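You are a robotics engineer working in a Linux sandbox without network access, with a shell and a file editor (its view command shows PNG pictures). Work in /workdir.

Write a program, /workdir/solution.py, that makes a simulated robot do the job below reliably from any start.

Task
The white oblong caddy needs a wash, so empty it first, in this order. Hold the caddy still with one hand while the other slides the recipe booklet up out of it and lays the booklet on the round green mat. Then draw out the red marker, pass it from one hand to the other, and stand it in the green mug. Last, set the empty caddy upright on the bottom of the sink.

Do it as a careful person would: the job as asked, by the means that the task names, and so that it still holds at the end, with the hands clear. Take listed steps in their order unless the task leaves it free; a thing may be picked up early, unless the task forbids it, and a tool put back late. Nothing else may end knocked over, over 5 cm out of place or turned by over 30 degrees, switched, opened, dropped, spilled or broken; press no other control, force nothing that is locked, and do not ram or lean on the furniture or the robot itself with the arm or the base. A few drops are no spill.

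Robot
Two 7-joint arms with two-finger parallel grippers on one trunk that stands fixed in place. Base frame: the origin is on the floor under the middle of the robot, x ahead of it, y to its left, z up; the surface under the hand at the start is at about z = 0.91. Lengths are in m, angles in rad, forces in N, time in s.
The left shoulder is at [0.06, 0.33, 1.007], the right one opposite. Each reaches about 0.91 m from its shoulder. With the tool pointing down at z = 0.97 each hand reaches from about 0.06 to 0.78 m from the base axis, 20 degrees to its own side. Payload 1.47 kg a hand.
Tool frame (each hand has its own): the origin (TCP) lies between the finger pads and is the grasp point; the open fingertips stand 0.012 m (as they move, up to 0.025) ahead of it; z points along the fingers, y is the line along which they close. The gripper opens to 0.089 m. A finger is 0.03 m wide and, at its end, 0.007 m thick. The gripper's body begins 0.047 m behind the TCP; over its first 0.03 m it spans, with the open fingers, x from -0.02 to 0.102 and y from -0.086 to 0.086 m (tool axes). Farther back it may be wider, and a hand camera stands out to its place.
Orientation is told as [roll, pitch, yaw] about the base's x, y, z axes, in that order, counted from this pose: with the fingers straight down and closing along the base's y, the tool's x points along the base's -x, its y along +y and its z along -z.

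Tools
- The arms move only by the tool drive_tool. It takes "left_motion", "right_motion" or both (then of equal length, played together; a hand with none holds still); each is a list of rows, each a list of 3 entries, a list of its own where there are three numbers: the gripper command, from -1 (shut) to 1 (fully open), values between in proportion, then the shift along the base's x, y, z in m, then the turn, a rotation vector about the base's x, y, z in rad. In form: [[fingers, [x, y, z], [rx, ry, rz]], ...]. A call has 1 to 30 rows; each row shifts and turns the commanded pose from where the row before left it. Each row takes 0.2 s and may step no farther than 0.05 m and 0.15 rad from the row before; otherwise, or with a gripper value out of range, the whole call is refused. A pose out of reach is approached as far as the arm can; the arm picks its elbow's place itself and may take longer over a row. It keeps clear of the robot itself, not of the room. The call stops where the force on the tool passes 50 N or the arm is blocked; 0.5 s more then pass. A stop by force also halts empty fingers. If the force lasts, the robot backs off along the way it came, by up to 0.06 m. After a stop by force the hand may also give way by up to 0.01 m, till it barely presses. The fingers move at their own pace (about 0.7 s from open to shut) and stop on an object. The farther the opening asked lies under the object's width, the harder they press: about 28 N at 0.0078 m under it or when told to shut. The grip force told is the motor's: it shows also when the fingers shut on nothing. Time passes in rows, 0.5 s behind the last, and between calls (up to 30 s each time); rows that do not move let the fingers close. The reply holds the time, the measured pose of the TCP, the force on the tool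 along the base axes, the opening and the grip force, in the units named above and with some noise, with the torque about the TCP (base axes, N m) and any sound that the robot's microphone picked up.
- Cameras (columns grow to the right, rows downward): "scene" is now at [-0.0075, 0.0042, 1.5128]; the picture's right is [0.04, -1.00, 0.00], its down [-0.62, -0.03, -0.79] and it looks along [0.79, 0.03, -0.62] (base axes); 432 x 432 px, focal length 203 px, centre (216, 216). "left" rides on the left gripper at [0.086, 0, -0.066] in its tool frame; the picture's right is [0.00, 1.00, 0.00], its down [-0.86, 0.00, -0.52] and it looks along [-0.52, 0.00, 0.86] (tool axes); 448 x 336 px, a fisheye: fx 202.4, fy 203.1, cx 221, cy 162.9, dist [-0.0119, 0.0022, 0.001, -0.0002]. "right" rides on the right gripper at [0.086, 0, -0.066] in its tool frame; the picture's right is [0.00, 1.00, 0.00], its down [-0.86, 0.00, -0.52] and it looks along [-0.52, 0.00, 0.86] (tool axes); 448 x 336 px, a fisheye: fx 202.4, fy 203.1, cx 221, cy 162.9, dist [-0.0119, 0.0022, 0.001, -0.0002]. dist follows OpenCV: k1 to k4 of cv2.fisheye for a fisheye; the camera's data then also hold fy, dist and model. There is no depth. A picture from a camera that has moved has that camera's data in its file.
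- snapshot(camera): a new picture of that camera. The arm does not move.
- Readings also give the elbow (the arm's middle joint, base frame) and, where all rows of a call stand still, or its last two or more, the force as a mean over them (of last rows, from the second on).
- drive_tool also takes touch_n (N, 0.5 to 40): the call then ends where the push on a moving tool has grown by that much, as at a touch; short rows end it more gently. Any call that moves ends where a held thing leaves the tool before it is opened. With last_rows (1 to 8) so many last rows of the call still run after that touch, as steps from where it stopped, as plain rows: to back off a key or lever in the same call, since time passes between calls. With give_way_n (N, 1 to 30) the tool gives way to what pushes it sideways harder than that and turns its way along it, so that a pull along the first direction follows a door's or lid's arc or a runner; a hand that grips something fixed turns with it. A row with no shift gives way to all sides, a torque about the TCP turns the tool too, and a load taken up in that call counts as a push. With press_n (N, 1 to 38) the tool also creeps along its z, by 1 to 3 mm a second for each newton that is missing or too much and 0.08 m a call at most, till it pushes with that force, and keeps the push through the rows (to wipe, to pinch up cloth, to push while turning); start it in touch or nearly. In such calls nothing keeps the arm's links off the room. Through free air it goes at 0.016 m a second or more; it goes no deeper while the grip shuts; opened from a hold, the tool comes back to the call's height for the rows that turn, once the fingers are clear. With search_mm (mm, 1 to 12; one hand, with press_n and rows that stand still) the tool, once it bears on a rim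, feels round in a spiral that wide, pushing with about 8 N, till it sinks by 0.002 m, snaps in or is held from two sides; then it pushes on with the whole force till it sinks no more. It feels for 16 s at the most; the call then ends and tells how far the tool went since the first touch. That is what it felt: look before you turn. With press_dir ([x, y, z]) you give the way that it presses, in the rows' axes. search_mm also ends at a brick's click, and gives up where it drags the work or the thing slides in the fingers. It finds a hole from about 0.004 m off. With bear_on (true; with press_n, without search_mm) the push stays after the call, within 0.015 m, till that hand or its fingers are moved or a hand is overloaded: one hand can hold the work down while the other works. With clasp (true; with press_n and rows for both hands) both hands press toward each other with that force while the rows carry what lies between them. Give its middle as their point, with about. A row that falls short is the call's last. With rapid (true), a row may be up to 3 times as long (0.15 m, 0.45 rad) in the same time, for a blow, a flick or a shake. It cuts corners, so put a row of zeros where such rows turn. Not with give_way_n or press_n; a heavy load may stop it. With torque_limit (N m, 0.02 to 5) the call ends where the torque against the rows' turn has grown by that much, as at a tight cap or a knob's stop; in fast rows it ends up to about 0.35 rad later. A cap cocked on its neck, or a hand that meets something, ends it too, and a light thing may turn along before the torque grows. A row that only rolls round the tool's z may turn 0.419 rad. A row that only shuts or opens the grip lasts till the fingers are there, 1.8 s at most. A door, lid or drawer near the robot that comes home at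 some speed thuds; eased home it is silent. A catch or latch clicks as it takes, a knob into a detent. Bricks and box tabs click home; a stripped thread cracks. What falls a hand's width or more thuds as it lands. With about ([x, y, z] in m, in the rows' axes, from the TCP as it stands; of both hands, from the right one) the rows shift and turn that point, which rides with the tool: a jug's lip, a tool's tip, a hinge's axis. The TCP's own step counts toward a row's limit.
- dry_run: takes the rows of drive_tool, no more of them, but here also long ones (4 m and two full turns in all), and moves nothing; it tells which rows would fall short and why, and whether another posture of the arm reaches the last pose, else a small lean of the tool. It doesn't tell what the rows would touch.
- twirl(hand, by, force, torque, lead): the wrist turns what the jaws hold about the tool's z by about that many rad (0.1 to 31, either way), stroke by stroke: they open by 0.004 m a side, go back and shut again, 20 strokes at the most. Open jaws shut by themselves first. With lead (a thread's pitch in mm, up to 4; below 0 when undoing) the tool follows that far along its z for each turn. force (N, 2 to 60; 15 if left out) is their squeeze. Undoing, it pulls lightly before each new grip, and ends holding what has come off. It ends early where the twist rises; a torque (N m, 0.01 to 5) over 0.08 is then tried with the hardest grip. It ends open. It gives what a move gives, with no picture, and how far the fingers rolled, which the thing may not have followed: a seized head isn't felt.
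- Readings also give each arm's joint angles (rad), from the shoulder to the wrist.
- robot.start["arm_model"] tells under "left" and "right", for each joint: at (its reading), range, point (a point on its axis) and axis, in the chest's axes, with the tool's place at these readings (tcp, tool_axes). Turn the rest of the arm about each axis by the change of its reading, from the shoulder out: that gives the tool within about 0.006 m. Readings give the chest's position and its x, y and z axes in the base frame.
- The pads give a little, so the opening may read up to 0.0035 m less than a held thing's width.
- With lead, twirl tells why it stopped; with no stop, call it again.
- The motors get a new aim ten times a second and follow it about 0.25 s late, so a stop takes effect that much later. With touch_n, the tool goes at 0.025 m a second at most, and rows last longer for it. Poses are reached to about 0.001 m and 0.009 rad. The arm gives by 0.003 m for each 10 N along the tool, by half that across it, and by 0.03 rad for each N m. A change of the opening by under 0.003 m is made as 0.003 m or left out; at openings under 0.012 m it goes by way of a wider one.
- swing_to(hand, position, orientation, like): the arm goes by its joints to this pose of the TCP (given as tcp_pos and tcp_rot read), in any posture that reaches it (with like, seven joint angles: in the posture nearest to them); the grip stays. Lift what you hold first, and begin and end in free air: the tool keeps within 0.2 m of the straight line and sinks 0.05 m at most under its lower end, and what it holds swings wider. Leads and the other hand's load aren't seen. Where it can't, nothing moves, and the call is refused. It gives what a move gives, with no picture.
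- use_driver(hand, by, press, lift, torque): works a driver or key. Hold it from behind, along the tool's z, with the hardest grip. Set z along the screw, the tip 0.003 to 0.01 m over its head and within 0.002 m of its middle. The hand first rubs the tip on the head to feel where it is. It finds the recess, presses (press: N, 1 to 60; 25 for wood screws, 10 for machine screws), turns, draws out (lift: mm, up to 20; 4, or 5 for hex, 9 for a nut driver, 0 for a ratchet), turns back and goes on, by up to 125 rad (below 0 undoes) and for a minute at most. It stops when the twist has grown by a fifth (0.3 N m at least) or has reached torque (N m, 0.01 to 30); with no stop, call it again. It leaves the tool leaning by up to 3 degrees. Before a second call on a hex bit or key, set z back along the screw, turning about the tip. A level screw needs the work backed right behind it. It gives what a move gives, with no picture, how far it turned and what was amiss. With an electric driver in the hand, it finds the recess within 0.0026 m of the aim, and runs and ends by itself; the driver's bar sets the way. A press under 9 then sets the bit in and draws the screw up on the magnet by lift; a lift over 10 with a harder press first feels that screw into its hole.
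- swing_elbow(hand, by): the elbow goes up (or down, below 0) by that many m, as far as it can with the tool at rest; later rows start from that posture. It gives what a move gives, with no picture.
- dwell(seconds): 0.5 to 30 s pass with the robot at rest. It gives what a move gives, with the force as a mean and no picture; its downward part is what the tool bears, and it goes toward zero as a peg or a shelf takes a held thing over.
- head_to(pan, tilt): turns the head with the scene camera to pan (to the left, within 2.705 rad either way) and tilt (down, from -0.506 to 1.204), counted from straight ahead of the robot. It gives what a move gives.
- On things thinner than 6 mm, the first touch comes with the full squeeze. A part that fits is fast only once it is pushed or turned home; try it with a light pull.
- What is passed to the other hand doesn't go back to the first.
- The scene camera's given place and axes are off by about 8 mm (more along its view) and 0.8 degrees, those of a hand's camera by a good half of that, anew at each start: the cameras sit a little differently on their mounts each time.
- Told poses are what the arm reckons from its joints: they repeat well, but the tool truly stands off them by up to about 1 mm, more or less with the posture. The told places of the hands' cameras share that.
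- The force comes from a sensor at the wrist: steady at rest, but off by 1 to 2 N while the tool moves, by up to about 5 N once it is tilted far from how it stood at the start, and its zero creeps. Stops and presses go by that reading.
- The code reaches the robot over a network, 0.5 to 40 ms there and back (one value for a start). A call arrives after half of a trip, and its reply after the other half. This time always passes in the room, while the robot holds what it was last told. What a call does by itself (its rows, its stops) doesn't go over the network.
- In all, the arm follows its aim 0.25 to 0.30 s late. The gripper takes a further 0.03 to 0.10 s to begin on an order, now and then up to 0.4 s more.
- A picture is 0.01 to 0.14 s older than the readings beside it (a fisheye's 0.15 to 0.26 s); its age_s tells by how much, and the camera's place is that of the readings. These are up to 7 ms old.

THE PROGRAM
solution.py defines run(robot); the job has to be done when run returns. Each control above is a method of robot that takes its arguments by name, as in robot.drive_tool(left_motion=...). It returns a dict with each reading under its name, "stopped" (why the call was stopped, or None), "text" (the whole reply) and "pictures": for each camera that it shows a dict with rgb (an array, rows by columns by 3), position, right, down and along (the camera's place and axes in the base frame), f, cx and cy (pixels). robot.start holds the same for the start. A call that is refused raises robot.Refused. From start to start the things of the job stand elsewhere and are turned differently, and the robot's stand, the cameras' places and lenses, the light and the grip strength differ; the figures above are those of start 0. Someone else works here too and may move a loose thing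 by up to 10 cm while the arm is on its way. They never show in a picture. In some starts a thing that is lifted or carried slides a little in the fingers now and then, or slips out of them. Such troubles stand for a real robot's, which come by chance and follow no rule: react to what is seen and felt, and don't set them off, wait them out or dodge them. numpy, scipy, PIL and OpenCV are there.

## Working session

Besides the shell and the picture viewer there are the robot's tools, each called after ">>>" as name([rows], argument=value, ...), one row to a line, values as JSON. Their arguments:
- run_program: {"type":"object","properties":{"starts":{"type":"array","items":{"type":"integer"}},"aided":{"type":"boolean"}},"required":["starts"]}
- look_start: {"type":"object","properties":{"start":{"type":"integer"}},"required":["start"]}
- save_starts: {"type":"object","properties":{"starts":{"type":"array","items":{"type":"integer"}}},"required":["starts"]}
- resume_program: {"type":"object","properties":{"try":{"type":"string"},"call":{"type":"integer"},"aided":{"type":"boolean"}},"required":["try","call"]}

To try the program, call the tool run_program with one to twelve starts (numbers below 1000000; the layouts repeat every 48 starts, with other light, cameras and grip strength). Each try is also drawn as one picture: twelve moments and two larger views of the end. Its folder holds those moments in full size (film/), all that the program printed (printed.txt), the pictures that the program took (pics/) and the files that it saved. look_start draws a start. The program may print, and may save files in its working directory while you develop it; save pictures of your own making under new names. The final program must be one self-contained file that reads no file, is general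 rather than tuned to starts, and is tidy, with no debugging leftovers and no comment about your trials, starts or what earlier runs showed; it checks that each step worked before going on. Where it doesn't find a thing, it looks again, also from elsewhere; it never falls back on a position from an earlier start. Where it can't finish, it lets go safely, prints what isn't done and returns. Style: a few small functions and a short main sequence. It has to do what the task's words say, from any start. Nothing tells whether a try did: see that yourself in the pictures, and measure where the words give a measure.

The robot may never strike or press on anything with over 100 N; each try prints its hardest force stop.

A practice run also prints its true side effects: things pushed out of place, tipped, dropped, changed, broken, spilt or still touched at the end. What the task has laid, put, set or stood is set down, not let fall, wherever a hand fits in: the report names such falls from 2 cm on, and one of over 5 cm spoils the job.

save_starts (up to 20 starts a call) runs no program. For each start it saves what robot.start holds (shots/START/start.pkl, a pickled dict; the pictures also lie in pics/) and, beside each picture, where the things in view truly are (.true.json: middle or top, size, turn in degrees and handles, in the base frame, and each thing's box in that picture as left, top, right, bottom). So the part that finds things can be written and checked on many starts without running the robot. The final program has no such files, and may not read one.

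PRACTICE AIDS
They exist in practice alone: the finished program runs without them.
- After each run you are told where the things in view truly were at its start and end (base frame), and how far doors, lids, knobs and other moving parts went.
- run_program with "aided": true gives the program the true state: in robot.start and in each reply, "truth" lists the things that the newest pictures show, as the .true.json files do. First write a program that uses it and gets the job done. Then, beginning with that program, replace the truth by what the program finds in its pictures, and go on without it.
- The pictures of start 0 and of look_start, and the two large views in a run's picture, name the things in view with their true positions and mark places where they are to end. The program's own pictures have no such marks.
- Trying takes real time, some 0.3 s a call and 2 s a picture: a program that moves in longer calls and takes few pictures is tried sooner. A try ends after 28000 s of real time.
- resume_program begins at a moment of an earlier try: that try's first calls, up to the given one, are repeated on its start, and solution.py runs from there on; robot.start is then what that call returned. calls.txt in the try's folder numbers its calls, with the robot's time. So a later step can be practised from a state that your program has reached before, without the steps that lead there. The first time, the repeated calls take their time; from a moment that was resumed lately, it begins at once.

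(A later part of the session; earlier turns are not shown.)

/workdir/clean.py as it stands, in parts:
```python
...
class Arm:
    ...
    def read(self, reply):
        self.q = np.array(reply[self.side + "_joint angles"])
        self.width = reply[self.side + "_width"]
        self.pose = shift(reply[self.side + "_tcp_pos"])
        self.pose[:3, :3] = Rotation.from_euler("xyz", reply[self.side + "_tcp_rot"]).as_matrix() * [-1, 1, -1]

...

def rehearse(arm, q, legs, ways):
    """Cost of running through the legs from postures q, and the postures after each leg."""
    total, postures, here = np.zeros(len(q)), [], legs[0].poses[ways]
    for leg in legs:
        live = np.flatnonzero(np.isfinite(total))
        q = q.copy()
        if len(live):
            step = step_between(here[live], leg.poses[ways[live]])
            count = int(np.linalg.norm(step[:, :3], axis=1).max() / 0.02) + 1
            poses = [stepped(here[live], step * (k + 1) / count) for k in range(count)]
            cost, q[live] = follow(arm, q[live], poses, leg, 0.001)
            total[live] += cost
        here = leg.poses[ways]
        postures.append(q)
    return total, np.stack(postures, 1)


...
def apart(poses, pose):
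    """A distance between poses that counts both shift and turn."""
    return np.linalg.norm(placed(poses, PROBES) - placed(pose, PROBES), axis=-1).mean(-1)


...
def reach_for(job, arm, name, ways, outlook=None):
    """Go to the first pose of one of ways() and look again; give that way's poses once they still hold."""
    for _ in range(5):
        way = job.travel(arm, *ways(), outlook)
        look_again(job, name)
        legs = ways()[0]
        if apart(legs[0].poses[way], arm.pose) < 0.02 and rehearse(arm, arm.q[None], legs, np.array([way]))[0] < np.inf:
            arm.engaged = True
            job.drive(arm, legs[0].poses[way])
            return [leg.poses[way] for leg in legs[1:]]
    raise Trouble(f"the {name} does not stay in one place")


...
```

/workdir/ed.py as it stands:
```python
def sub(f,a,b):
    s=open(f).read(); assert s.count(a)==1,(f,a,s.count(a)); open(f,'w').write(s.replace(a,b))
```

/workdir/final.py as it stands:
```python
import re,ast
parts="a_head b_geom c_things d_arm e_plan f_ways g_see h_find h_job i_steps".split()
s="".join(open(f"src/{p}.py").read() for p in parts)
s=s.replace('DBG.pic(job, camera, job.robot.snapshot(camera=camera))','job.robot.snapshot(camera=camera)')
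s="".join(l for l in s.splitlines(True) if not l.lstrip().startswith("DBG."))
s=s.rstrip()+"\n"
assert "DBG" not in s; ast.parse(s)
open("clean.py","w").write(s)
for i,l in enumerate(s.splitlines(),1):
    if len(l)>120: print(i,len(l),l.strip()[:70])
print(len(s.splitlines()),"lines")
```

>>> run_program(starts=[228,229,230,231,232,233,234,235,236,237,238,239], aided=true)

```text
start 228: the program ran to its end; ended at 221 s after 103 calls; force stops 0; side effects: none; picture: runs/022_start228/film.png
truly, at the start (base frame, m): white recipe caddy middle [0.506, 0.036, 0.957], turned 36.0 degrees; recipe booklet middle [0.482, 0.048, 1.017], turned 36.0 degrees; green trivet top [0.619, -0.25, 0.916], turned 90.0 degrees; red marker middle [0.536, 0.04, 0.962], turned 36.0 degrees; mug top [0.818, -0.271, 0.917], turned -143.0 degrees; sink bowl inside top [0.652, 0.425, 0.74], turned -90.0 degrees; marker cap middle [0.561, 0.058, 1.012], turned 36.0 degrees
truly, at the end (base frame, m): white recipe caddy middle [0.607, 0.308, 0.787], turned 90.0 degrees; recipe booklet middle [0.619, -0.235, 0.919], turned -1.0 degrees; green trivet top [0.619, -0.25, 0.916], turned 90.0 degrees; mug top [0.818, -0.271, 0.917], turned -143.0 degrees; sink bowl inside top [0.652, 0.425, 0.74], turned -90.0 degrees
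truly, parts that move: tap spout turns from 0 (shut) to 60 (open) degrees: 0 at the start, 0 to 0 on the way, 0 at the end; tap lever turns from 0 (shut) to 40 (open) degrees: -0 at the start, -0 to -0 on the way, -0 at the end; right sink counter sink cupboard door turns from 0 (shut) to 94 (open) degrees: 0 at the start, 0 to 0 on the way, 0 at the end

start 229: the program ran to its end; ended at 258 s after 119 calls; force stops 0; side effects: none; picture: runs/022_start229/film.png
truly, at the start (base frame, m): white recipe caddy middle [0.454, 0.091, 0.959], turned -136.0 degrees; recipe booklet middle [0.479, 0.082, 1.018], turned -136.0 degrees; green trivet top [0.418, -0.25, 0.916], turned 90.0 degrees; mug top [0.704, 0.013, 0.917], turned 107.0 degrees; sink bowl inside top [0.602, 0.425, 0.74], turned -90.0 degrees; marker cap middle [0.402, 0.061, 1.013], turned -136.0 degrees; silicone trivet middle [0.418, -0.25, 0.913], turned 90.0 degrees
truly, at the end (base frame, m): white recipe caddy middle [0.555, 0.315, 0.787], turned -90.0 degrees; recipe booklet middle [0.417, -0.24, 0.919], turned -162.0 degrees; green trivet top [0.418, -0.25, 0.916], turned 90.0 degrees; mug top [0.704, 0.013, 0.917], turned 107.0 degrees; sink bowl inside top [0.602, 0.425, 0.74], turned -90.0 degrees; silicone trivet middle [0.418, -0.25, 0.913], turned 90.0 degrees
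truly, parts that move: tap lever turns from 0 (shut) to 40 (open) degrees: -0 at the start, -0 to -0 on the way, -0 at the end; tap spout turns from 0 (shut) to 60 (open) degrees: 0 at the start, 0 to 0 on the way, 0 at the end; right sink counter sink cupboard door turns from 0 (shut) to 94 (open) degrees: 0 at the start, 0 to 0 on the way, 0 at the end
Trying again: the marker slipped out of the left hand

start 230: the program ran to its end; ended at 284 s after 123 calls; force stops 0; side effects: none; picture: runs/022_start230/film.png
truly, at the start (base frame, m): white recipe caddy middle [0.373, -0.062, 0.957], turned 161.0 degrees; recipe booklet middle [0.377, -0.088, 1.017], turned 161.0 degrees; green trivet top [0.498, -0.35, 0.916], turned 90.0 degrees; sink bowl inside top [0.602, 0.325, 0.74], turned -90.0 degrees; marker cap middle [0.323, -0.029, 1.012], turned 161.0 degrees; silicone trivet middle [0.498, -0.35, 0.913], turned 90.0 degrees; mug middle [0.635, -0.168, 0.957], turned 91.0 degrees
truly, at the end (base frame, m): white recipe caddy middle [0.561, 0.24, 0.787], turned 180.0 degrees; recipe booklet middle [0.494, -0.33, 0.919], turned 13.0 degrees; green trivet top [0.498, -0.35, 0.916], turned 90.0 degrees; red marker middle [0.643, -0.194, 0.966], turned -45.0 degrees; sink bowl inside top [0.602, 0.325, 0.74], turned -90.0 degrees; marker cap middle [0.657, -0.211, 1.021], turned -45.0 degrees; silicone trivet middle [0.498, -0.35, 0.913], turned 90.0 degrees; mug middle [0.635, -0.168, 0.957], turned 91.0 degrees
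truly, parts that move: tap spout turns from 0 (shut) to 60 (open) degrees: 0 at the start, 0 to 0 on the way, 0 at the end; tap lever turns from 0 (shut) to 40 (open) degrees: -0 at the start, -0 to -0 on the way, -0 at the end; right sink counter sink cupboard door turns from 0 (shut) to 94 (open) degrees: 0 at the start, 0 to 0 on the way, 0 at the end
Trying again: the right hand met something on its way to the marker

start 231: the program ran to its end; ended at 279 s after 125 calls; force stops 0; side effects: none; picture: runs/022_start231/film.png
truly, at the start (base frame, m): white recipe caddy middle [0.601, -0.142, 0.957], turned -98.0 degrees; recipe booklet middle [0.626, -0.133, 1.017], turned -98.0 degrees; green trivet top [0.535, -0.35, 0.916], turned 90.0 degrees; mug top [0.771, -0.01, 0.917], turned 176.0 degrees; sink bowl inside top [0.602, 0.325, 0.74], turned -90.0 degrees; marker cap middle [0.579, -0.197, 1.012], turned -98.0 degrees; silicone trivet middle [0.535, -0.35, 0.913], turned 90.0 degrees; tap spout middle [0.759, 0.325, 1.182], turned to 0.0 degrees (shut 0.0, open 60.0)
truly, at the end (base frame, m): white recipe caddy middle [0.557, 0.439, 0.787], turned -90.0 degrees; recipe booklet middle [0.549, -0.342, 0.919], turned -140.0 degrees; green trivet top [0.535, -0.35, 0.916], turned 90.0 degrees; mug top [0.771, -0.01, 0.917], turned 176.0 degrees; sink bowl inside top [0.602, 0.325, 0.74], turned -90.0 degrees; tap spout middle [0.759, 0.325, 1.182], turned to 0.0 degrees (shut 0.0, open 60.0); silicone trivet middle [0.535, -0.35, 0.913], turned 90.0 degrees
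truly, parts that move: tap spout turns from 0 (shut) to 60 (open) degrees: 0 at the start, 0 to 0 on the way, 0 at the end; tap lever turns from 0 (shut) to 40 (open) degrees: -0 at the start, -0 to -0 on the way, -0 at the end; left sink counter sink cupboard door turns from 0 (shut) to 94 (open) degrees: 0 at the start, 0 to 0 on the way, 0 at the end
Trying again: the left arm finds no free way

start 232: the program ran to its end; ended at 377 s after 172 calls; force stops 0; side effects: none; picture: runs/022_start232/film.png
truly, at the start (base frame, m): white recipe caddy middle [0.675, -0.003, 0.957], turned -88.0 degrees; recipe booklet middle [0.698, 0.01, 1.017], turned -88.0 degrees; green trivet top [0.634, -0.3, 0.916], turned 90.0 degrees; sink bowl inside top [0.602, 0.375, 0.74], turned -90.0 degrees; marker cap middle [0.662, -0.061, 1.012], turned -88.0 degrees
truly, at the end (base frame, m): white recipe caddy middle [0.558, 0.255, 0.787], turned -90.0 degrees; recipe booklet middle [0.635, -0.284, 0.919], turned -161.0 degrees; green trivet top [0.634, -0.3, 0.916], turned 90.0 degrees; mug top [0.803, 0.009, 0.917], turned 27.0 degrees; sink bowl inside top [0.602, 0.375, 0.74], turned -90.0 degrees
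truly, parts that move: tap spout turns from 0 (shut) to 60 (open) degrees: 0 at the start, 0 to 0 on the way, 0 at the end; tap lever turns from 0 (shut) to 40 (open) degrees: -0 at the start, -0 to -0 on the way, -0 at the end
Trying again: the left arm finds no free way
Trying again: the booklet slipped out of the right hand

start 233: the program ran to its end; ended at 304 s after 139 calls; force stops 0; side effects: none; picture: runs/022_start233/film.png
truly, at the start (base frame, m): white recipe caddy middle [0.551, 0.028, 0.957], turned 26.0 degrees; recipe booklet middle [0.53, 0.044, 1.017], turned 26.0 degrees; green trivet top [0.67, -0.3, 0.916], turned 90.0 degrees; red marker middle [0.581, 0.027, 0.962], turned 27.0 degrees; mug top [0.838, -0.197, 0.917], turned -72.0 degrees; sink bowl inside top [0.652, 0.375, 0.74], turned -90.0 degrees
truly, at the end (base frame, m): white recipe caddy middle [0.606, 0.26, 0.787], turned 90.0 degrees; recipe booklet middle [0.665, -0.284, 0.919], turned -2.0 degrees; green trivet top [0.67, -0.3, 0.916], turned 90.0 degrees; mug top [0.838, -0.197, 0.917], turned -72.0 degrees; sink bowl inside top [0.652, 0.375, 0.74], turned -90.0 degrees
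truly, parts that move: tap spout turns from 0 (shut) to 60 (open) degrees: 0 at the start, 0 to 0 on the way, 0 at the end; tap lever turns from 0 (shut) to 40 (open) degrees: -0 at the start, -0 to -0 on the way, -0 at the end; right sink counter sink cupboard door turns from 0 (shut) to 94 (open) degrees: 0 at the start, 0 to 0 on the way, 0 at the end
Trying again: the caddy slipped out of the left hand

start 234: the program ran to its end; ended at 276 s after 130 calls; force stops 0; side effects: none; picture: runs/022_start234/film.png
truly, at the start (base frame, m): white recipe caddy middle [0.402, 0.018, 0.957], turned -94.0 degrees; recipe booklet middle [0.426, 0.028, 1.017], turned -94.0 degrees; green trivet top [0.484, -0.3, 0.916], turned 90.0 degrees; mug top [0.698, -0.057, 0.917], turned -39.0 degrees; sink bowl inside top [0.602, 0.375, 0.74], turned -90.0 degrees; marker cap middle [0.383, -0.038, 1.012], turned -94.0 degrees; silicone trivet middle [0.484, -0.3, 0.913], turned 90.0 degrees
truly, at the end (base frame, m): white recipe caddy middle [0.556, 0.295, 0.787], turned -15.0 degrees; recipe booklet middle [0.481, -0.289, 0.919], turned -121.0 degrees; green trivet top [0.484, -0.3, 0.916], turned 90.0 degrees; mug top [0.698, -0.057, 0.917], turned -39.0 degrees; sink bowl inside top [0.602, 0.375, 0.74], turned -90.0 degrees; silicone trivet middle [0.484, -0.3, 0.913], turned 90.0 degrees; tap spout middle [0.759, 0.375, 1.182], turned to 0.0 degrees (shut 0.0, open 60.0)
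truly, parts that move: tap spout turns from 0 (shut) to 60 (open) degrees: 0 at the start, 0 to 0 on the way, 0 at the end; tap lever turns from 0 (shut) to 40 (open) degrees: -0 at the start, -0 to -0 on the way, -0 at the end
Trying again: the caddy slipped out of the left hand

start 235: the program ran to its end; ended at 223 s after 104 calls; force stops 0; side effects: none; picture: runs/022_start235/film.png
truly, at the start (base frame, m): white recipe caddy middle [0.43, -0.097, 0.957], turned -137.0 degrees; recipe booklet middle [0.455, -0.106, 1.017], turned -137.0 degrees; green trivet top [0.5, -0.307, 0.916], turned 90.0 degrees; mug top [0.74, -0.195, 0.917], turned 72.0 degrees; sink bowl inside top [0.652, 0.325, 0.74], turned -90.0 degrees; marker cap middle [0.378, -0.126, 1.012], turned -137.0 degrees; silicone trivet middle [0.5, -0.307, 0.913], turned 90.0 degrees
truly, at the end (base frame, m): white recipe caddy middle [0.603, 0.243, 0.787], turned -45.0 degrees; recipe booklet middle [0.5, -0.287, 0.919], turned 176.0 degrees; green trivet top [0.5, -0.307, 0.916], turned 90.0 degrees; red marker middle [0.752, -0.184, 0.967], turned 166.0 degrees; mug top [0.74, -0.195, 0.917], turned 72.0 degrees; sink bowl inside top [0.652, 0.325, 0.74], turned -90.0 degrees; silicone trivet middle [0.5, -0.307, 0.913], turned 90.0 degrees
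truly, parts that move: tap lever turns from 0 (shut) to 40 (open) degrees: -0 at the start, -0 to -0 on the way, -0 at the end; tap spout turns from 0 (shut) to 60 (open) degrees: 0 at the start, 0 to 0 on the way, 0 at the end; right sink counter sink cupboard door turns from 0 (shut) to 94 (open) degrees: 0 at the start, 0 to 0 on the way, 0 at the end

start 236: the program ran to its end; ended at 205 s after 101 calls; force stops 0; side effects: none; picture: runs/022_start236/film.png
truly, at the start (base frame, m): white recipe caddy middle [0.551, 0.078, 0.959], turned -84.0 degrees; recipe booklet middle [0.573, 0.092, 1.019], turned -84.0 degrees; green trivet top [0.465, -0.25, 0.916], turned 90.0 degrees; mug top [0.696, -0.042, 0.917], turned 80.0 degrees; sink bowl inside top [0.652, 0.425, 0.74], turned -90.0 degrees; marker cap middle [0.542, 0.018, 1.012], turned -84.0 degrees; silicone trivet middle [0.465, -0.25, 0.913], turned 90.0 degrees; mug middle [0.699, -0.024, 0.957], turned 80.0 degrees
truly, at the end (base frame, m): white recipe caddy middle [0.602, 0.343, 0.787], turned -45.0 degrees; recipe booklet middle [0.482, -0.243, 0.919], turned -142.0 degrees; green trivet top [0.465, -0.25, 0.916], turned 90.0 degrees; sink bowl inside top [0.652, 0.425, 0.74], turned -90.0 degrees; silicone trivet middle [0.465, -0.25, 0.913], turned 90.0 degrees
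truly, parts that move: tap lever turns from 0 (shut) to 40 (open) degrees: -0 at the start, -0 to -0 on the way, -0 at the end; tap spout turns from 0 (shut) to 60 (open) degrees: 0 at the start, 0 to 0 on the way, 0 at the end; right sink counter sink cupboard door turns from 0 (shut) to 94 (open) degrees: 0 at the start, 0 to 0 on the way, 0 at the end

start 237: the program ran to its end; ended at 240 s after 109 calls; force stops 0; side effects: none; picture: runs/022_start237/film.png
truly, at the start (base frame, m): white recipe caddy middle [0.574, -0.079, 0.957], turned 128.0 degrees; recipe booklet middle [0.563, -0.103, 1.017], turned 128.0 degrees; green trivet top [0.53, -0.3, 0.916], turned 90.0 degrees; mug top [0.83, -0.271, 0.917], turned 165.0 degrees; sink bowl inside top [0.652, 0.375, 0.74], turned -90.0 degrees; marker cap middle [0.55, -0.024, 1.012], turned 128.0 degrees; silicone trivet middle [0.53, -0.3, 0.913], turned 90.0 degrees
truly, at the end (base frame, m): white recipe caddy middle [0.641, 0.291, 0.787], turned 150.0 degrees; recipe booklet middle [0.535, -0.297, 0.919], turned -27.0 degrees; green trivet top [0.53, -0.3, 0.916], turned 90.0 degrees; mug top [0.83, -0.271, 0.917], turned 165.0 degrees; sink bowl inside top [0.652, 0.375, 0.74], turned -90.0 degrees; silicone trivet middle [0.53, -0.3, 0.913], turned 90.0 degrees
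truly, parts that move: tap spout turns from 0 (shut) to 60 (open) degrees: 0 at the start, 0 to 0 on the way, 0 at the end; tap lever turns from 0 (shut) to 40 (open) degrees: -0 at the start, -0 to -0 on the way, -0 at the end

start 238: the program ran to its end; ended at 229 s after 105 calls; force stops 0; side effects: none; picture: runs/022_start238/film.png
truly, at the start (base frame, m): white recipe caddy middle [0.482, 0.037, 0.957], turned 10.0 degrees; recipe booklet middle [0.466, 0.058, 1.017], turned 10.0 degrees; green trivet top [0.508, -0.3, 0.916], turned 90.0 degrees; red marker middle [0.51, 0.027, 0.962], turned 10.0 degrees; mug top [0.669, 0.046, 0.917], turned 162.0 degrees; sink bowl inside top [0.702, 0.375, 0.74], turned -90.0 degrees; marker cap middle [0.541, 0.033, 1.012], turned 10.0 degrees; silicone trivet middle [0.508, -0.3, 0.913], turned 90.0 degrees; mug middle [0.652, 0.052, 0.957], turned 162.0 degrees
truly, at the end (base frame, m): white recipe caddy middle [0.624, 0.294, 0.787], turned 135.0 degrees; recipe booklet middle [0.505, -0.288, 0.919], turned -6.0 degrees; green trivet top [0.508, -0.3, 0.916], turned 90.0 degrees; sink bowl inside top [0.702, 0.375, 0.74], turned -90.0 degrees; silicone trivet middle [0.508, -0.3, 0.913], turned 90.0 degrees; marker cap middle [0.68, 0.078, 1.022], turned -33.0 degrees
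truly, parts that move: tap spout turns from 0 (shut) to 60 (open) degrees: 0 at the start, 0 to 0 on the way, 0 at the end; tap lever turns from 0 (shut) to 40 (open) degrees: -0 at the start, -0 to -0 on the way, -0 at the end; right sink counter sink cupboard door turns from 0 (shut) to 94 (open) degrees: 0 at the start, 0 to 0 on the way, 0 at the end

start 239: the program ran to its end; ended at 259 s after 133 calls; force stops 0; side effects: none; picture: runs/022_start239/film.png
truly, at the start (base frame, m): white recipe caddy middle [0.431, -0.183, 0.957], turned 83.0 degrees; recipe booklet middle [0.406, -0.192, 1.017], turned 83.0 degrees; green trivet top [0.575, -0.3, 0.916], turned 90.0 degrees; mug top [0.666, 0.044, 0.917], turned -127.0 degrees; sink bowl inside top [0.652, 0.375, 0.74], turned -90.0 degrees; marker cap middle [0.453, -0.127, 1.012], turned 83.0 degrees
truly, at the end (base frame, m): white recipe caddy middle [0.603, 0.29, 0.787], turned 135.0 degrees; recipe booklet middle [0.579, -0.288, 0.919], turned -33.0 degrees; green trivet top [0.575, -0.3, 0.916], turned 90.0 degrees; mug top [0.666, 0.044, 0.917], turned -127.0 degrees; sink bowl inside top [0.652, 0.375, 0.74], turned -90.0 degrees
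truly, parts that move: tap spout turns from 0 (shut) to 60 (open) degrees: 0 at the start, 0 to 0 on the way, 0 at the end; tap lever turns from 0 (shut) to 40 (open) degrees: -0 at the start, -0 to -0 on the way, -0 at the end; right sink counter sink cupboard door turns from 0 (shut) to 94 (open) degrees: 0 at the start, 0 to 0 on the way, 0 at the end
Trying again: the marker does not stay in one place
```

```bash
cd /workdir; python3 summ.py 022 | cut -c1-190
```

```text
022_start228 plans r10 l16 r14 | -1 off20 3 red2.7 0
022_start229 plans r9 l15 l12 l21 r19 r16 | -4 off6 0 red2.7 0
     L7 125.0 l n=14  p=[0.3631, -0.0513, 1.1612] w=0.0 F=[0.3, -0.2, 0.0]  STOP stopped in row 7 (left hand): the held thing left the tool; the commanded pos
     L7 TROUBLE the marker slipped out of the left hand  <125.0 l n=14  p=[0.3631, -0.0513, 1.1612] w=0.0 F=[0.3, -0.2, 0.0] q=[0.7, 0.1, 0.2, 1.4, 0.0, 1.7, 2.0] STOP stopped in>
022_start230 plans r10 l16 r14 l9 | -3 off17 -3 red2.8 5
     L9 TROUBLE the right hand met something on its way to the marker  <155.4 r n=4 {'touch_n': 6} p=[0.4099, -0.0187, 1.0692] w=0.0399 F=[0.5, -1.4, 0.3] q=[0.3, -0.4, 0.2, 2.4, 1.1, 0.8, 1
022_start231 plans r13 r11 l16 r14 r9 | -5 off19 1 red2.4 7
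     L6 TROUBLE the left arm finds no free way  <103.7 l n=21  p=[0.3614, 0.2359, 1.2868] w=0.0887 F=[-0.3, -0.7, 0.5] q=[0.8, -0.7, -0.5, 1.8, 0.3, 1.6, -2.2]>
     L8 MOVED white recipe caddy [0.6, -0.142, 0.957] -97.0 -> [0.513, -0.103, 0.96] -127.0
     L8 MOVED white recipe caddy [0.513, -0.103, 0.96] -127.0 -> [0.439, -0.049, 0.957] -157.0
022_start232 plans l13 l17 r19 r9 | -2 off19 -1 red2.7 44
     L4 TROUBLE the left arm finds no free way  <61.9 r n=29  p=[0.5017, 0.1899, 1.1521] w=0.0889 F=[-0.2, 0.0, -0.1] q=[0.7, 0.4, 0.5, 1.2, -1.0, 1.2, 1.3]>
     L7 MOVED white recipe caddy [0.677, -0.004, 0.957] -86.0 -> [0.562, -0.036, 0.959] -106.0
     L7 MOVED white recipe caddy [0.562, -0.036, 0.959] -106.0 -> [0.44, -0.05, 0.957] -137.0
     L10 TROUBLE the booklet slipped out of the right hand  <176.1 r n=13  p=[0.4454, -0.0846, 1.2127] w=0.0 F=[-0.2, 0.0, -0.4] q=[-0.1, -0.4, 0.4, 1.9, 0.5, 1.2, -0.5] STOP stoppe>
022_start233 plans r10 l17 r15 r11 l14 | 1 off11 2 red1.9 4
     L12 198.2 l n=17  p=[0.5981, 0.1385, 1.047] w=0.0644 F=[5.2, -2.8, 22.7] 
     L12 TROUBLE the caddy slipped out of the left hand  <200.3 l n=17  p=[0.5982, 0.1738, 1.0219] w=0.0 F=[0.4, -0.1, 0.3] q=[0.0, 0.3, 0.3, 1.5, -0.1, 1.3, 1.5] STOP stopped in>
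     L15 MOVED white recipe caddy [0.497, 0.066, 0.941] 30.0 -> [0.508, 0.048, 0.953] 27.0
     L15 MOVED white recipe caddy [0.508, 0.048, 0.953] 27.0 -> [0.531, 0.005, 0.965] 30.0
     L15 MOVED white recipe caddy [0.531, 0.005, 0.965] 30.0 -> [0.544, -0.018, 0.957] 30.0
022_start234 plans l15 r15 l14 | -4 off17 3 red2.9 32
     L12 TROUBLE the caddy slipped out of the left hand  <186.5 l n=29  p=[0.509, 0.1616, 1.0313] w=0.0 F=[0.1, -0.1, 0.1] q=[-0.2, 0.0, 0.6, 1.9, 0.0, 1.3, -0.8] STOP stopped in>
     L14 MOVED white recipe caddy [0.56, 0.059, 0.941] -62.0 -> [0.539, 0.048, 0.953] -65.0
     L14 MOVED white recipe caddy [0.539, 0.048, 0.953] -65.0 -> [0.501, 0.03, 0.967] -66.0
     L14 MOVED white recipe caddy [0.501, 0.03, 0.967] -66.0 -> [0.466, 0.018, 0.959] -65.0
     L16 MOVED white recipe caddy [0.466, 0.018, 0.959] -65.0 -> [0.463, 0.016, 0.957] -65.0
022_start235 plans r10 l16 r15 r9 | -4 off21 0 red3.0 6
022_start236 plans r12 l15 r14 r9 | -7 off16 3 red2.7 0
022_start237 plans r10 l15 r14 r11 | -6 off1 -1 red2.1 0
     L11 MOVED white recipe caddy [0.574, -0.079, 0.957] 128.0 -> [0.66, -0.107, 0.957] 128.0
022_start238 plans r10 l17 r14 r10 | -6 off17 0 red3.0 0
022_start239 plans r10 l9 l11 l15 r14 r9 | -5 off10 -2 red3.0 0
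     L1 found caddy 0.14 334:0.31 [ 0.432 -0.173  0.91 ] err [ 1. 10.  0. -2.]
     L11 TROUBLE the marker does not stay in one place  <117.1 l n=8  p=[0.4573, -0.0968, 1.0789] w=0.0452 F=[-0.1, -0.6, 0.8] q=[0.4, 0.2, 0.4, 1.5, 0.2, 1.2, -1.1]>
```

```bash
cd /workdir; grep -B14 -A8 "TROUBLE the right hand met" runs/022_start230/dbg.txt | grep -v "ways\|check" | sed 's/q=\[.*\]//' | cut -c1-140; echo; grep -B52 -A16 "TROUBLE the marker" runs/022_start239/dbg.txt | grep "found\|reach\|look\|check caddy" | cut -c1-140; echo; sed -n 1,60p runs/022_start232/dbg.txt | grep "found\|reach\|look\|TROU"| cut -c1-140
```

```text
   found marker 0 160:0.67 556:1.63 [0.4   0.002 1.095] err [ 1.  0. -3.  1.]
   # reach marker 0.0156 [inf]
   # plan right 21 8.9
 150.3 r n=8  p=[0.3975, -0.061, 1.1066] w=0.0399 F=[0.1, -0.2, 0.1]   
   look 9 marker_to_mug/pass_marker
   found marker 0 558:1.69 558:1.69 [0.401 0.002 1.094] err [ 2. -0. -4.  1.]
   # reach marker 0.0006 [4.35366155]
 152.0 r n=2  p=[0.3981, -0.0602, 1.1075] w=0.0399 F=[0.2, -0.1, 0.2]   
 155.4 r n=4 {'touch_n': 6} p=[0.4099, -0.0187, 1.0692] w=0.0399 F=[0.5, -1.4, 0.3]  STOP stopped in row 4 (right hand): the force on the to
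   # TROUBLE the right hand met something on its way to the marker
 157.4 r n=7  p=[0.3956, -0.0713, 1.1139] w=0.0405 F=[0.1, -0.1, 0.0]   
   # plan right 24 0.8
 161.4 r n=14  p=[0.3267, -0.239, 1.2909] w=0.0888 F=[0.0, -0.1, 0.2]   
 164.0 l n=10  p=[0.4021, 0.0043, 1.211] w=0.0147 F=[0.4, -1.0, 0.2]   
   look 10 regroup
   found marker 0 210:1.56 209:1.56 [0.401 0.005 1.193] err [ 1. -1. -2.  0.]
   found caddy 0.14 274:0.30 273:0.30 269:0.30 [ 0.374 -0.062  0.91 ] err [ 1. -0.  0.  1.]

   look 6 booklet_to_mat
   found mat 0.14 66:0.28 66:0.28 46:0.21 [ 0.574 -0.298  0.91 ] err [-1.  2.]
   # check caddy 1488 0.34
   found booklet 0.14 317:0.85 356:0.84 172:0.44 [ 0.571 -0.288  0.927] err [-8.  0.  8. -0.]
   look 7 marker_to_mug/pick
   # check caddy 2587 0.43
   found marker 0.14 455:1.34 460:1.30 379:1.06 [ 0.456 -0.11   1.026] err [-0.  4. -6.  2.]
   # reach marker 0.01 [inf]
   look 8 marker_to_mug/pick
   # check caddy 2496 0.34
   found marker 0.14 439:1.21 438:1.21 382:1.05 [ 0.455 -0.112  1.027] err [-2.  2. -5.  3.]
   # reach marker 0.0036 [inf]
   look 9 marker_to_mug/pick
   # check caddy 2577 0.42
   found marker 0.14 477:1.32 474:1.34 401:1.10 [ 0.457 -0.11   1.024] err [ 0.  4. -8.  2.]
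   # reach marker 0.0046 [inf]
   look 10 marker_to_mug/pick
   # check caddy 2501 0.31
   found marker 0.14 425:1.17 427:1.18 316:0.90 [ 0.455 -0.112  1.026] err [-2.  2. -5.  3.]
   # reach marker 0.0052 [inf]
   look 11 marker_to_mug/pick
   # check caddy 2574 0.44
   found marker 0.14 472:1.32 474:1.29 417:1.13 [ 0.457 -0.11   1.023] err [ 0.  4. -9.  4.]
   # reach marker 0.0049 [inf]
   look 12 regroup
   found caddy 0.14 379:0.37 378:0.37 360:0.35 [ 0.431 -0.183  0.91 ] err [-1. -1.  0. -1.]
   found mat 0.14 78:0.28 79:0.28 79:0.28 [ 0.574 -0.298  0.91 ] err [-1.  2.]
   found mug 0.14 157:0.41 157:0.41 157:0.41 [0.663 0.04  0.91 ] err [-3. -4.]
   found booklet 0.14 354:0.84 387:0.83 384:0.82 [ 0.57  -0.288  0.927] err [-9.  0.  8. -0.]
   found marker 0.14 157:0.79 157:0.78 155:0.75 [ 0.459 -0.108  1.024] err [ 2.  6. -8.  2.]
   look 13 marker_to_mug/pick

   look 0 survey/calibrate_hands
   look 1 survey
   found sink 0.14 403:0.42 [0.603 0.369 0.91 ] err [ 1. -6.]
   found caddy 0.14 181:0.25 [ 0.672 -0.004  0.91 ] err [-3. -1.  0.  2.]
   found mat 0.14 196:0.62 [ 0.63  -0.301  0.91 ] err [-4. -1.]
   found mug 0.14 -24:0.13 [0.784 0.008 0.91 ] err None
   look 2 survey/locate
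   found mug 0.28 3:0.16 [0.81  0.016 0.91 ] err [7. 7.]
   look 3 survey/locate
   found mug inf 5:0.21 [0.802 0.007 0.91 ] err [-1. -2.]
   look 4 survey/locate
   found mug inf 47:0.29 [0.809 0.01  0.91 ] err [6. 1.]
   # TROUBLE the left arm finds no free way
   look 5 regroup
   found caddy 0.14 359:0.37 359:0.37 300:0.32 [ 0.679 -0.005  0.91 ] err [ 4. -2.  0. -0.]
   found mat 0.14 254:0.72 254:0.72 233:0.61 [ 0.64  -0.303  0.91 ] err [ 6. -3.]
   found mug 0.14 14:0.15 14:0.15 14:0.15 [0.809 0.01  0.91 ] err [6. 1.]
   look 6 regroup/locate
```

```bash
cd /workdir; python3 - <<'EOF'
from ed import sub
f='src/e_plan.py'
sub(f,'def rehearse(arm, q, legs, ways):','def rehearse(arm, q, legs, ways, margin=0.001):')
sub(f,'poses, leg, 0.001)','poses, leg, margin)')
f='src/i_steps.py'
sub(f,'''        if apart(legs[0].poses[way], arm.pose) < 0.02 and rehearse(arm, arm.q[None], legs, np.array([way]))[0] < np.inf:
''','''        still_free = rehearse(arm, arm.q[None], legs, np.array([way]), -0.002)[0][0] < np.inf
        if still_free and apart(legs[0].poses[way], arm.pose) < 0.02:
''')
EOF
./build.sh; python3 final.py; python3 - <<'EOF'
import ast,re,builtins
s=open('/workdir/clean.py').read();t=ast.parse(s)
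names=[n.id for n in ast.walk(t) if isinstance(n,ast.Name) and isinstance(n.ctx,ast.Load)]+[n.attr for n in ast.walk(t) if isinstance(n,ast.Attribute)]
for n in t.body:
    ds=[n.name] if isinstance(n,(ast.FunctionDef,ast.ClassDef)) else [x.id for x in ast.walk(n.targets[0]) if isinstance(x,ast.Name)] if isinstance(n,ast.Assign) else []
    if isinstance(n,ast.ClassDef): ds+=[m.name for m in n.body if isinstance(m,ast.FunctionDef)]
    for d in ds:
        if d not in names and d not in('run','__init__'): print('unused',d)
for f in ast.walk(t):
    if isinstance(f,ast.FunctionDef):
        st={n.id for n in ast.walk(f) if isinstance(n,ast.Name) and isinstance(n.ctx,ast.Store)}|{a.arg for a in f.args.args}
        ld={n.id for n in ast.walk(f) if isinstance(n,ast.Name) and isinstance(n.ctx,ast.Load)}
        if st-ld-{'_','self'}: print(f.name,st-ld)
        if f.end_lineno-f.lineno>24: print('long',f.name,f.end_lineno-f.lineno)
print(re.findall(r'.*(?:start \d|trial|earlier|debug|open\(|pickle|truth).*',s))
EOF
sed -n '/^# -* finding the things/,/^# -* moving/p' clean.py | sed -n '1,22p;70,140p'
```

```text
1410 lines
long plan 30
long pass_marker 25
[]
# ---------------------------------------------------------------- finding the things

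CAMERAS = ("scene", "left", "right")
LANDMARKS = ("sink", "caddy", "mat", "mug")
NEAR = 0.14                                   # how far from its last place a thing is looked for first
LEAST_SUPPORT = {"sink": 0.2, "mat": 0.28, "mug": 0.28, "caddy": 0.22, "booklet": 0.42, "marker": 0.45}
YAWS = np.array([turn(Z, yaw) for yaw in range(0, 360, 24)])

# How freely a thing may shift and turn along its own axes.
SLIDES, SWIVELS, FLOATS = np.array([[1, 1, 0, 0, 0, 0], [1, 1, 0, 0, 0, 14], [1, 1, 1, 0, 0, 0]])
PIVOTS, ROLLS, WOBBLES = np.array([[1, 0, 1, 0, 12, 0], [0.7, 0.7, 0.7, 10, 10, 0], [1, 1, 1, 2, 2, 2]])
LEANS, LIES = np.array([[0.15, 0.15, 0.15, 1.5, 1.5, 0.5], [1, 0.3, 1, 3, 10, 3]])
STANDING_OR_LYING = {"caddy": (SWIVELS, PIVOTS), "booklet": (LEANS, LIES), "marker": (ROLLS, ROLLS)}

# How a held thing may have moved between the fingers.
SLIPS = np.array([shift(x, 0, z) @ turn(Y, angle) @ back(0.012) for x, z, angle
                  in product(np.arange(-0.03, 0.04, 0.015), np.arange(0.002, 0.05, 0.015), range(-24, 25, 12))])


def look(job):
    """A new view from each camera."""
    robot, views = np.vstack([arm.spheres() for arm in job.arms]), []
    if name == "sink":
        return [spread(grid(np.arange(0.3, 0.9, 0.03), np.arange(-0.1, 0.7, 0.03), [TOP]), [HERE])]
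    floor = job.floor()[near(job.floor())]
    if name in ("mat", "mug"):
        return [spread(floor[floor[:, 2] == TOP], [HERE])]
    if name == "caddy":
        return caddy_guesses(job, views, floor, wide)
    inside, outside = (booklet_guesses if name == "booklet" else marker_guesses)(job, views, floor)
    return [inside] if name in job.stowed and not wide else [inside, outside]


def freedom_of(name, pose):
    standing, lying = STANDING_OR_LYING.get(name, (SLIDES, SLIDES))
    return standing if abs(pose[2, 2]) > 0.5 else lying


def sticking_out(shape, pose, caddy):
    """The shape without the pieces that would lie inside the caddy."""
    inside = obstacle("caddy", caddy)
    return [(colour, pieces[inside(placed(pose, pieces[:, 0])) > 0]) for colour, pieces in shape]


def shape_of(job, name, pose=HERE):
    """What can be seen of a thing: the caddy along with its contents, the booklet without its hidden part."""
    if name == "caddy":
        contents = [sticking_out(moved(at, SHAPES[thing]), HERE, HERE) for thing, at in job.stowed.items()]
        return sum(contents, SHAPES[name])
    return sticking_out(SHAPES[name], pose, job.at["caddy"]) if name == "booklet" else SHAPES[name]


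def convincing(job, name, found):
    """Whether enough of a fit's outline is borne out; less will do where the thing is expected or in shade."""
    need = LEAST_SUPPORT[name]
    if name in job.at and apart(found.pose, job.at[name]) < 0.015:
        need *= 0.35 if name in job.stowed else 0.6
    if name == "caddy" and "booklet" in job.at.keys() - job.stowed.keys():
        if obstacle("booklet", job.at["booklet"])(placed(found.pose, BALLS[name][:, :3])).min() < 0.01:
            return False
        need *= 0.62 if found.pose[2, 3] < TOP - 0.05 else 1.6 if found.pose[2, 2] < 0.5 else 1
    return found.support > need


def search(job, views, name, within):
    """The thing's pose as the views show it, within a distance of its last place; or None."""
    def near(points):
        return np.linalg.norm(points[:, :2] - before[:2, 3], axis=1) < (within if name in job.at else np.inf)

    def refined(poses, ease=1):
        freedom = ease * freedom_of(name, poses[0])
        return fit(views, shape_of(job, name, poses[0]), poses, freedom, job.rng, job.at.get(name))

    before = job.at.get(name, HERE)
    stacks = [poses[near(poses[:, :3, 3])] for poses in guesses(job, views, name, near, within > NEAR)]
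    fits = [refined(poses) for poses in stacks if len(poses)]
    if name in job.at:
        ends = (HERE, OTHER_END) if name == "marker" and name not in job.stowed else (HERE,)
        fits += [refined(before[None] @ end) for end in ends] + [refined(before[None], 0)]
    fits = [found for found in fits if convincing(job, name, found)]
    return max(fits, key=lambda found: found.score).pose if fits else None


def locate(job, name, views=None):
    """Find the thing anew, looking again from elsewhere where need be."""
    places = [job.at[name][:3, 3] if name in job.at else (0.6, 0, TOP), (0.6, -0.25, TOP), (0.6, 0.2, TOP)]
    for place, within in zip([None, *places], (NEAR, 2 * NEAR, np.inf, np.inf)):
        if place is not None:
            look_from_elsewhere(job, place)
        pose = search(job, views if views and place is None else look(job), name, within)
        if pose is not None:
            return job.note(name, pose)
    raise Trouble(f"the {name} is not to be seen")
```

```bash
cd /workdir; cp solution.py dev_solution.py; cp clean.py solution.py; grep -c DBG solution.py; md5sum solution.py; python3 -c "import solution"
```

```text
0
9462664567f6eb26865d9d544ccba18a  solution.py
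```

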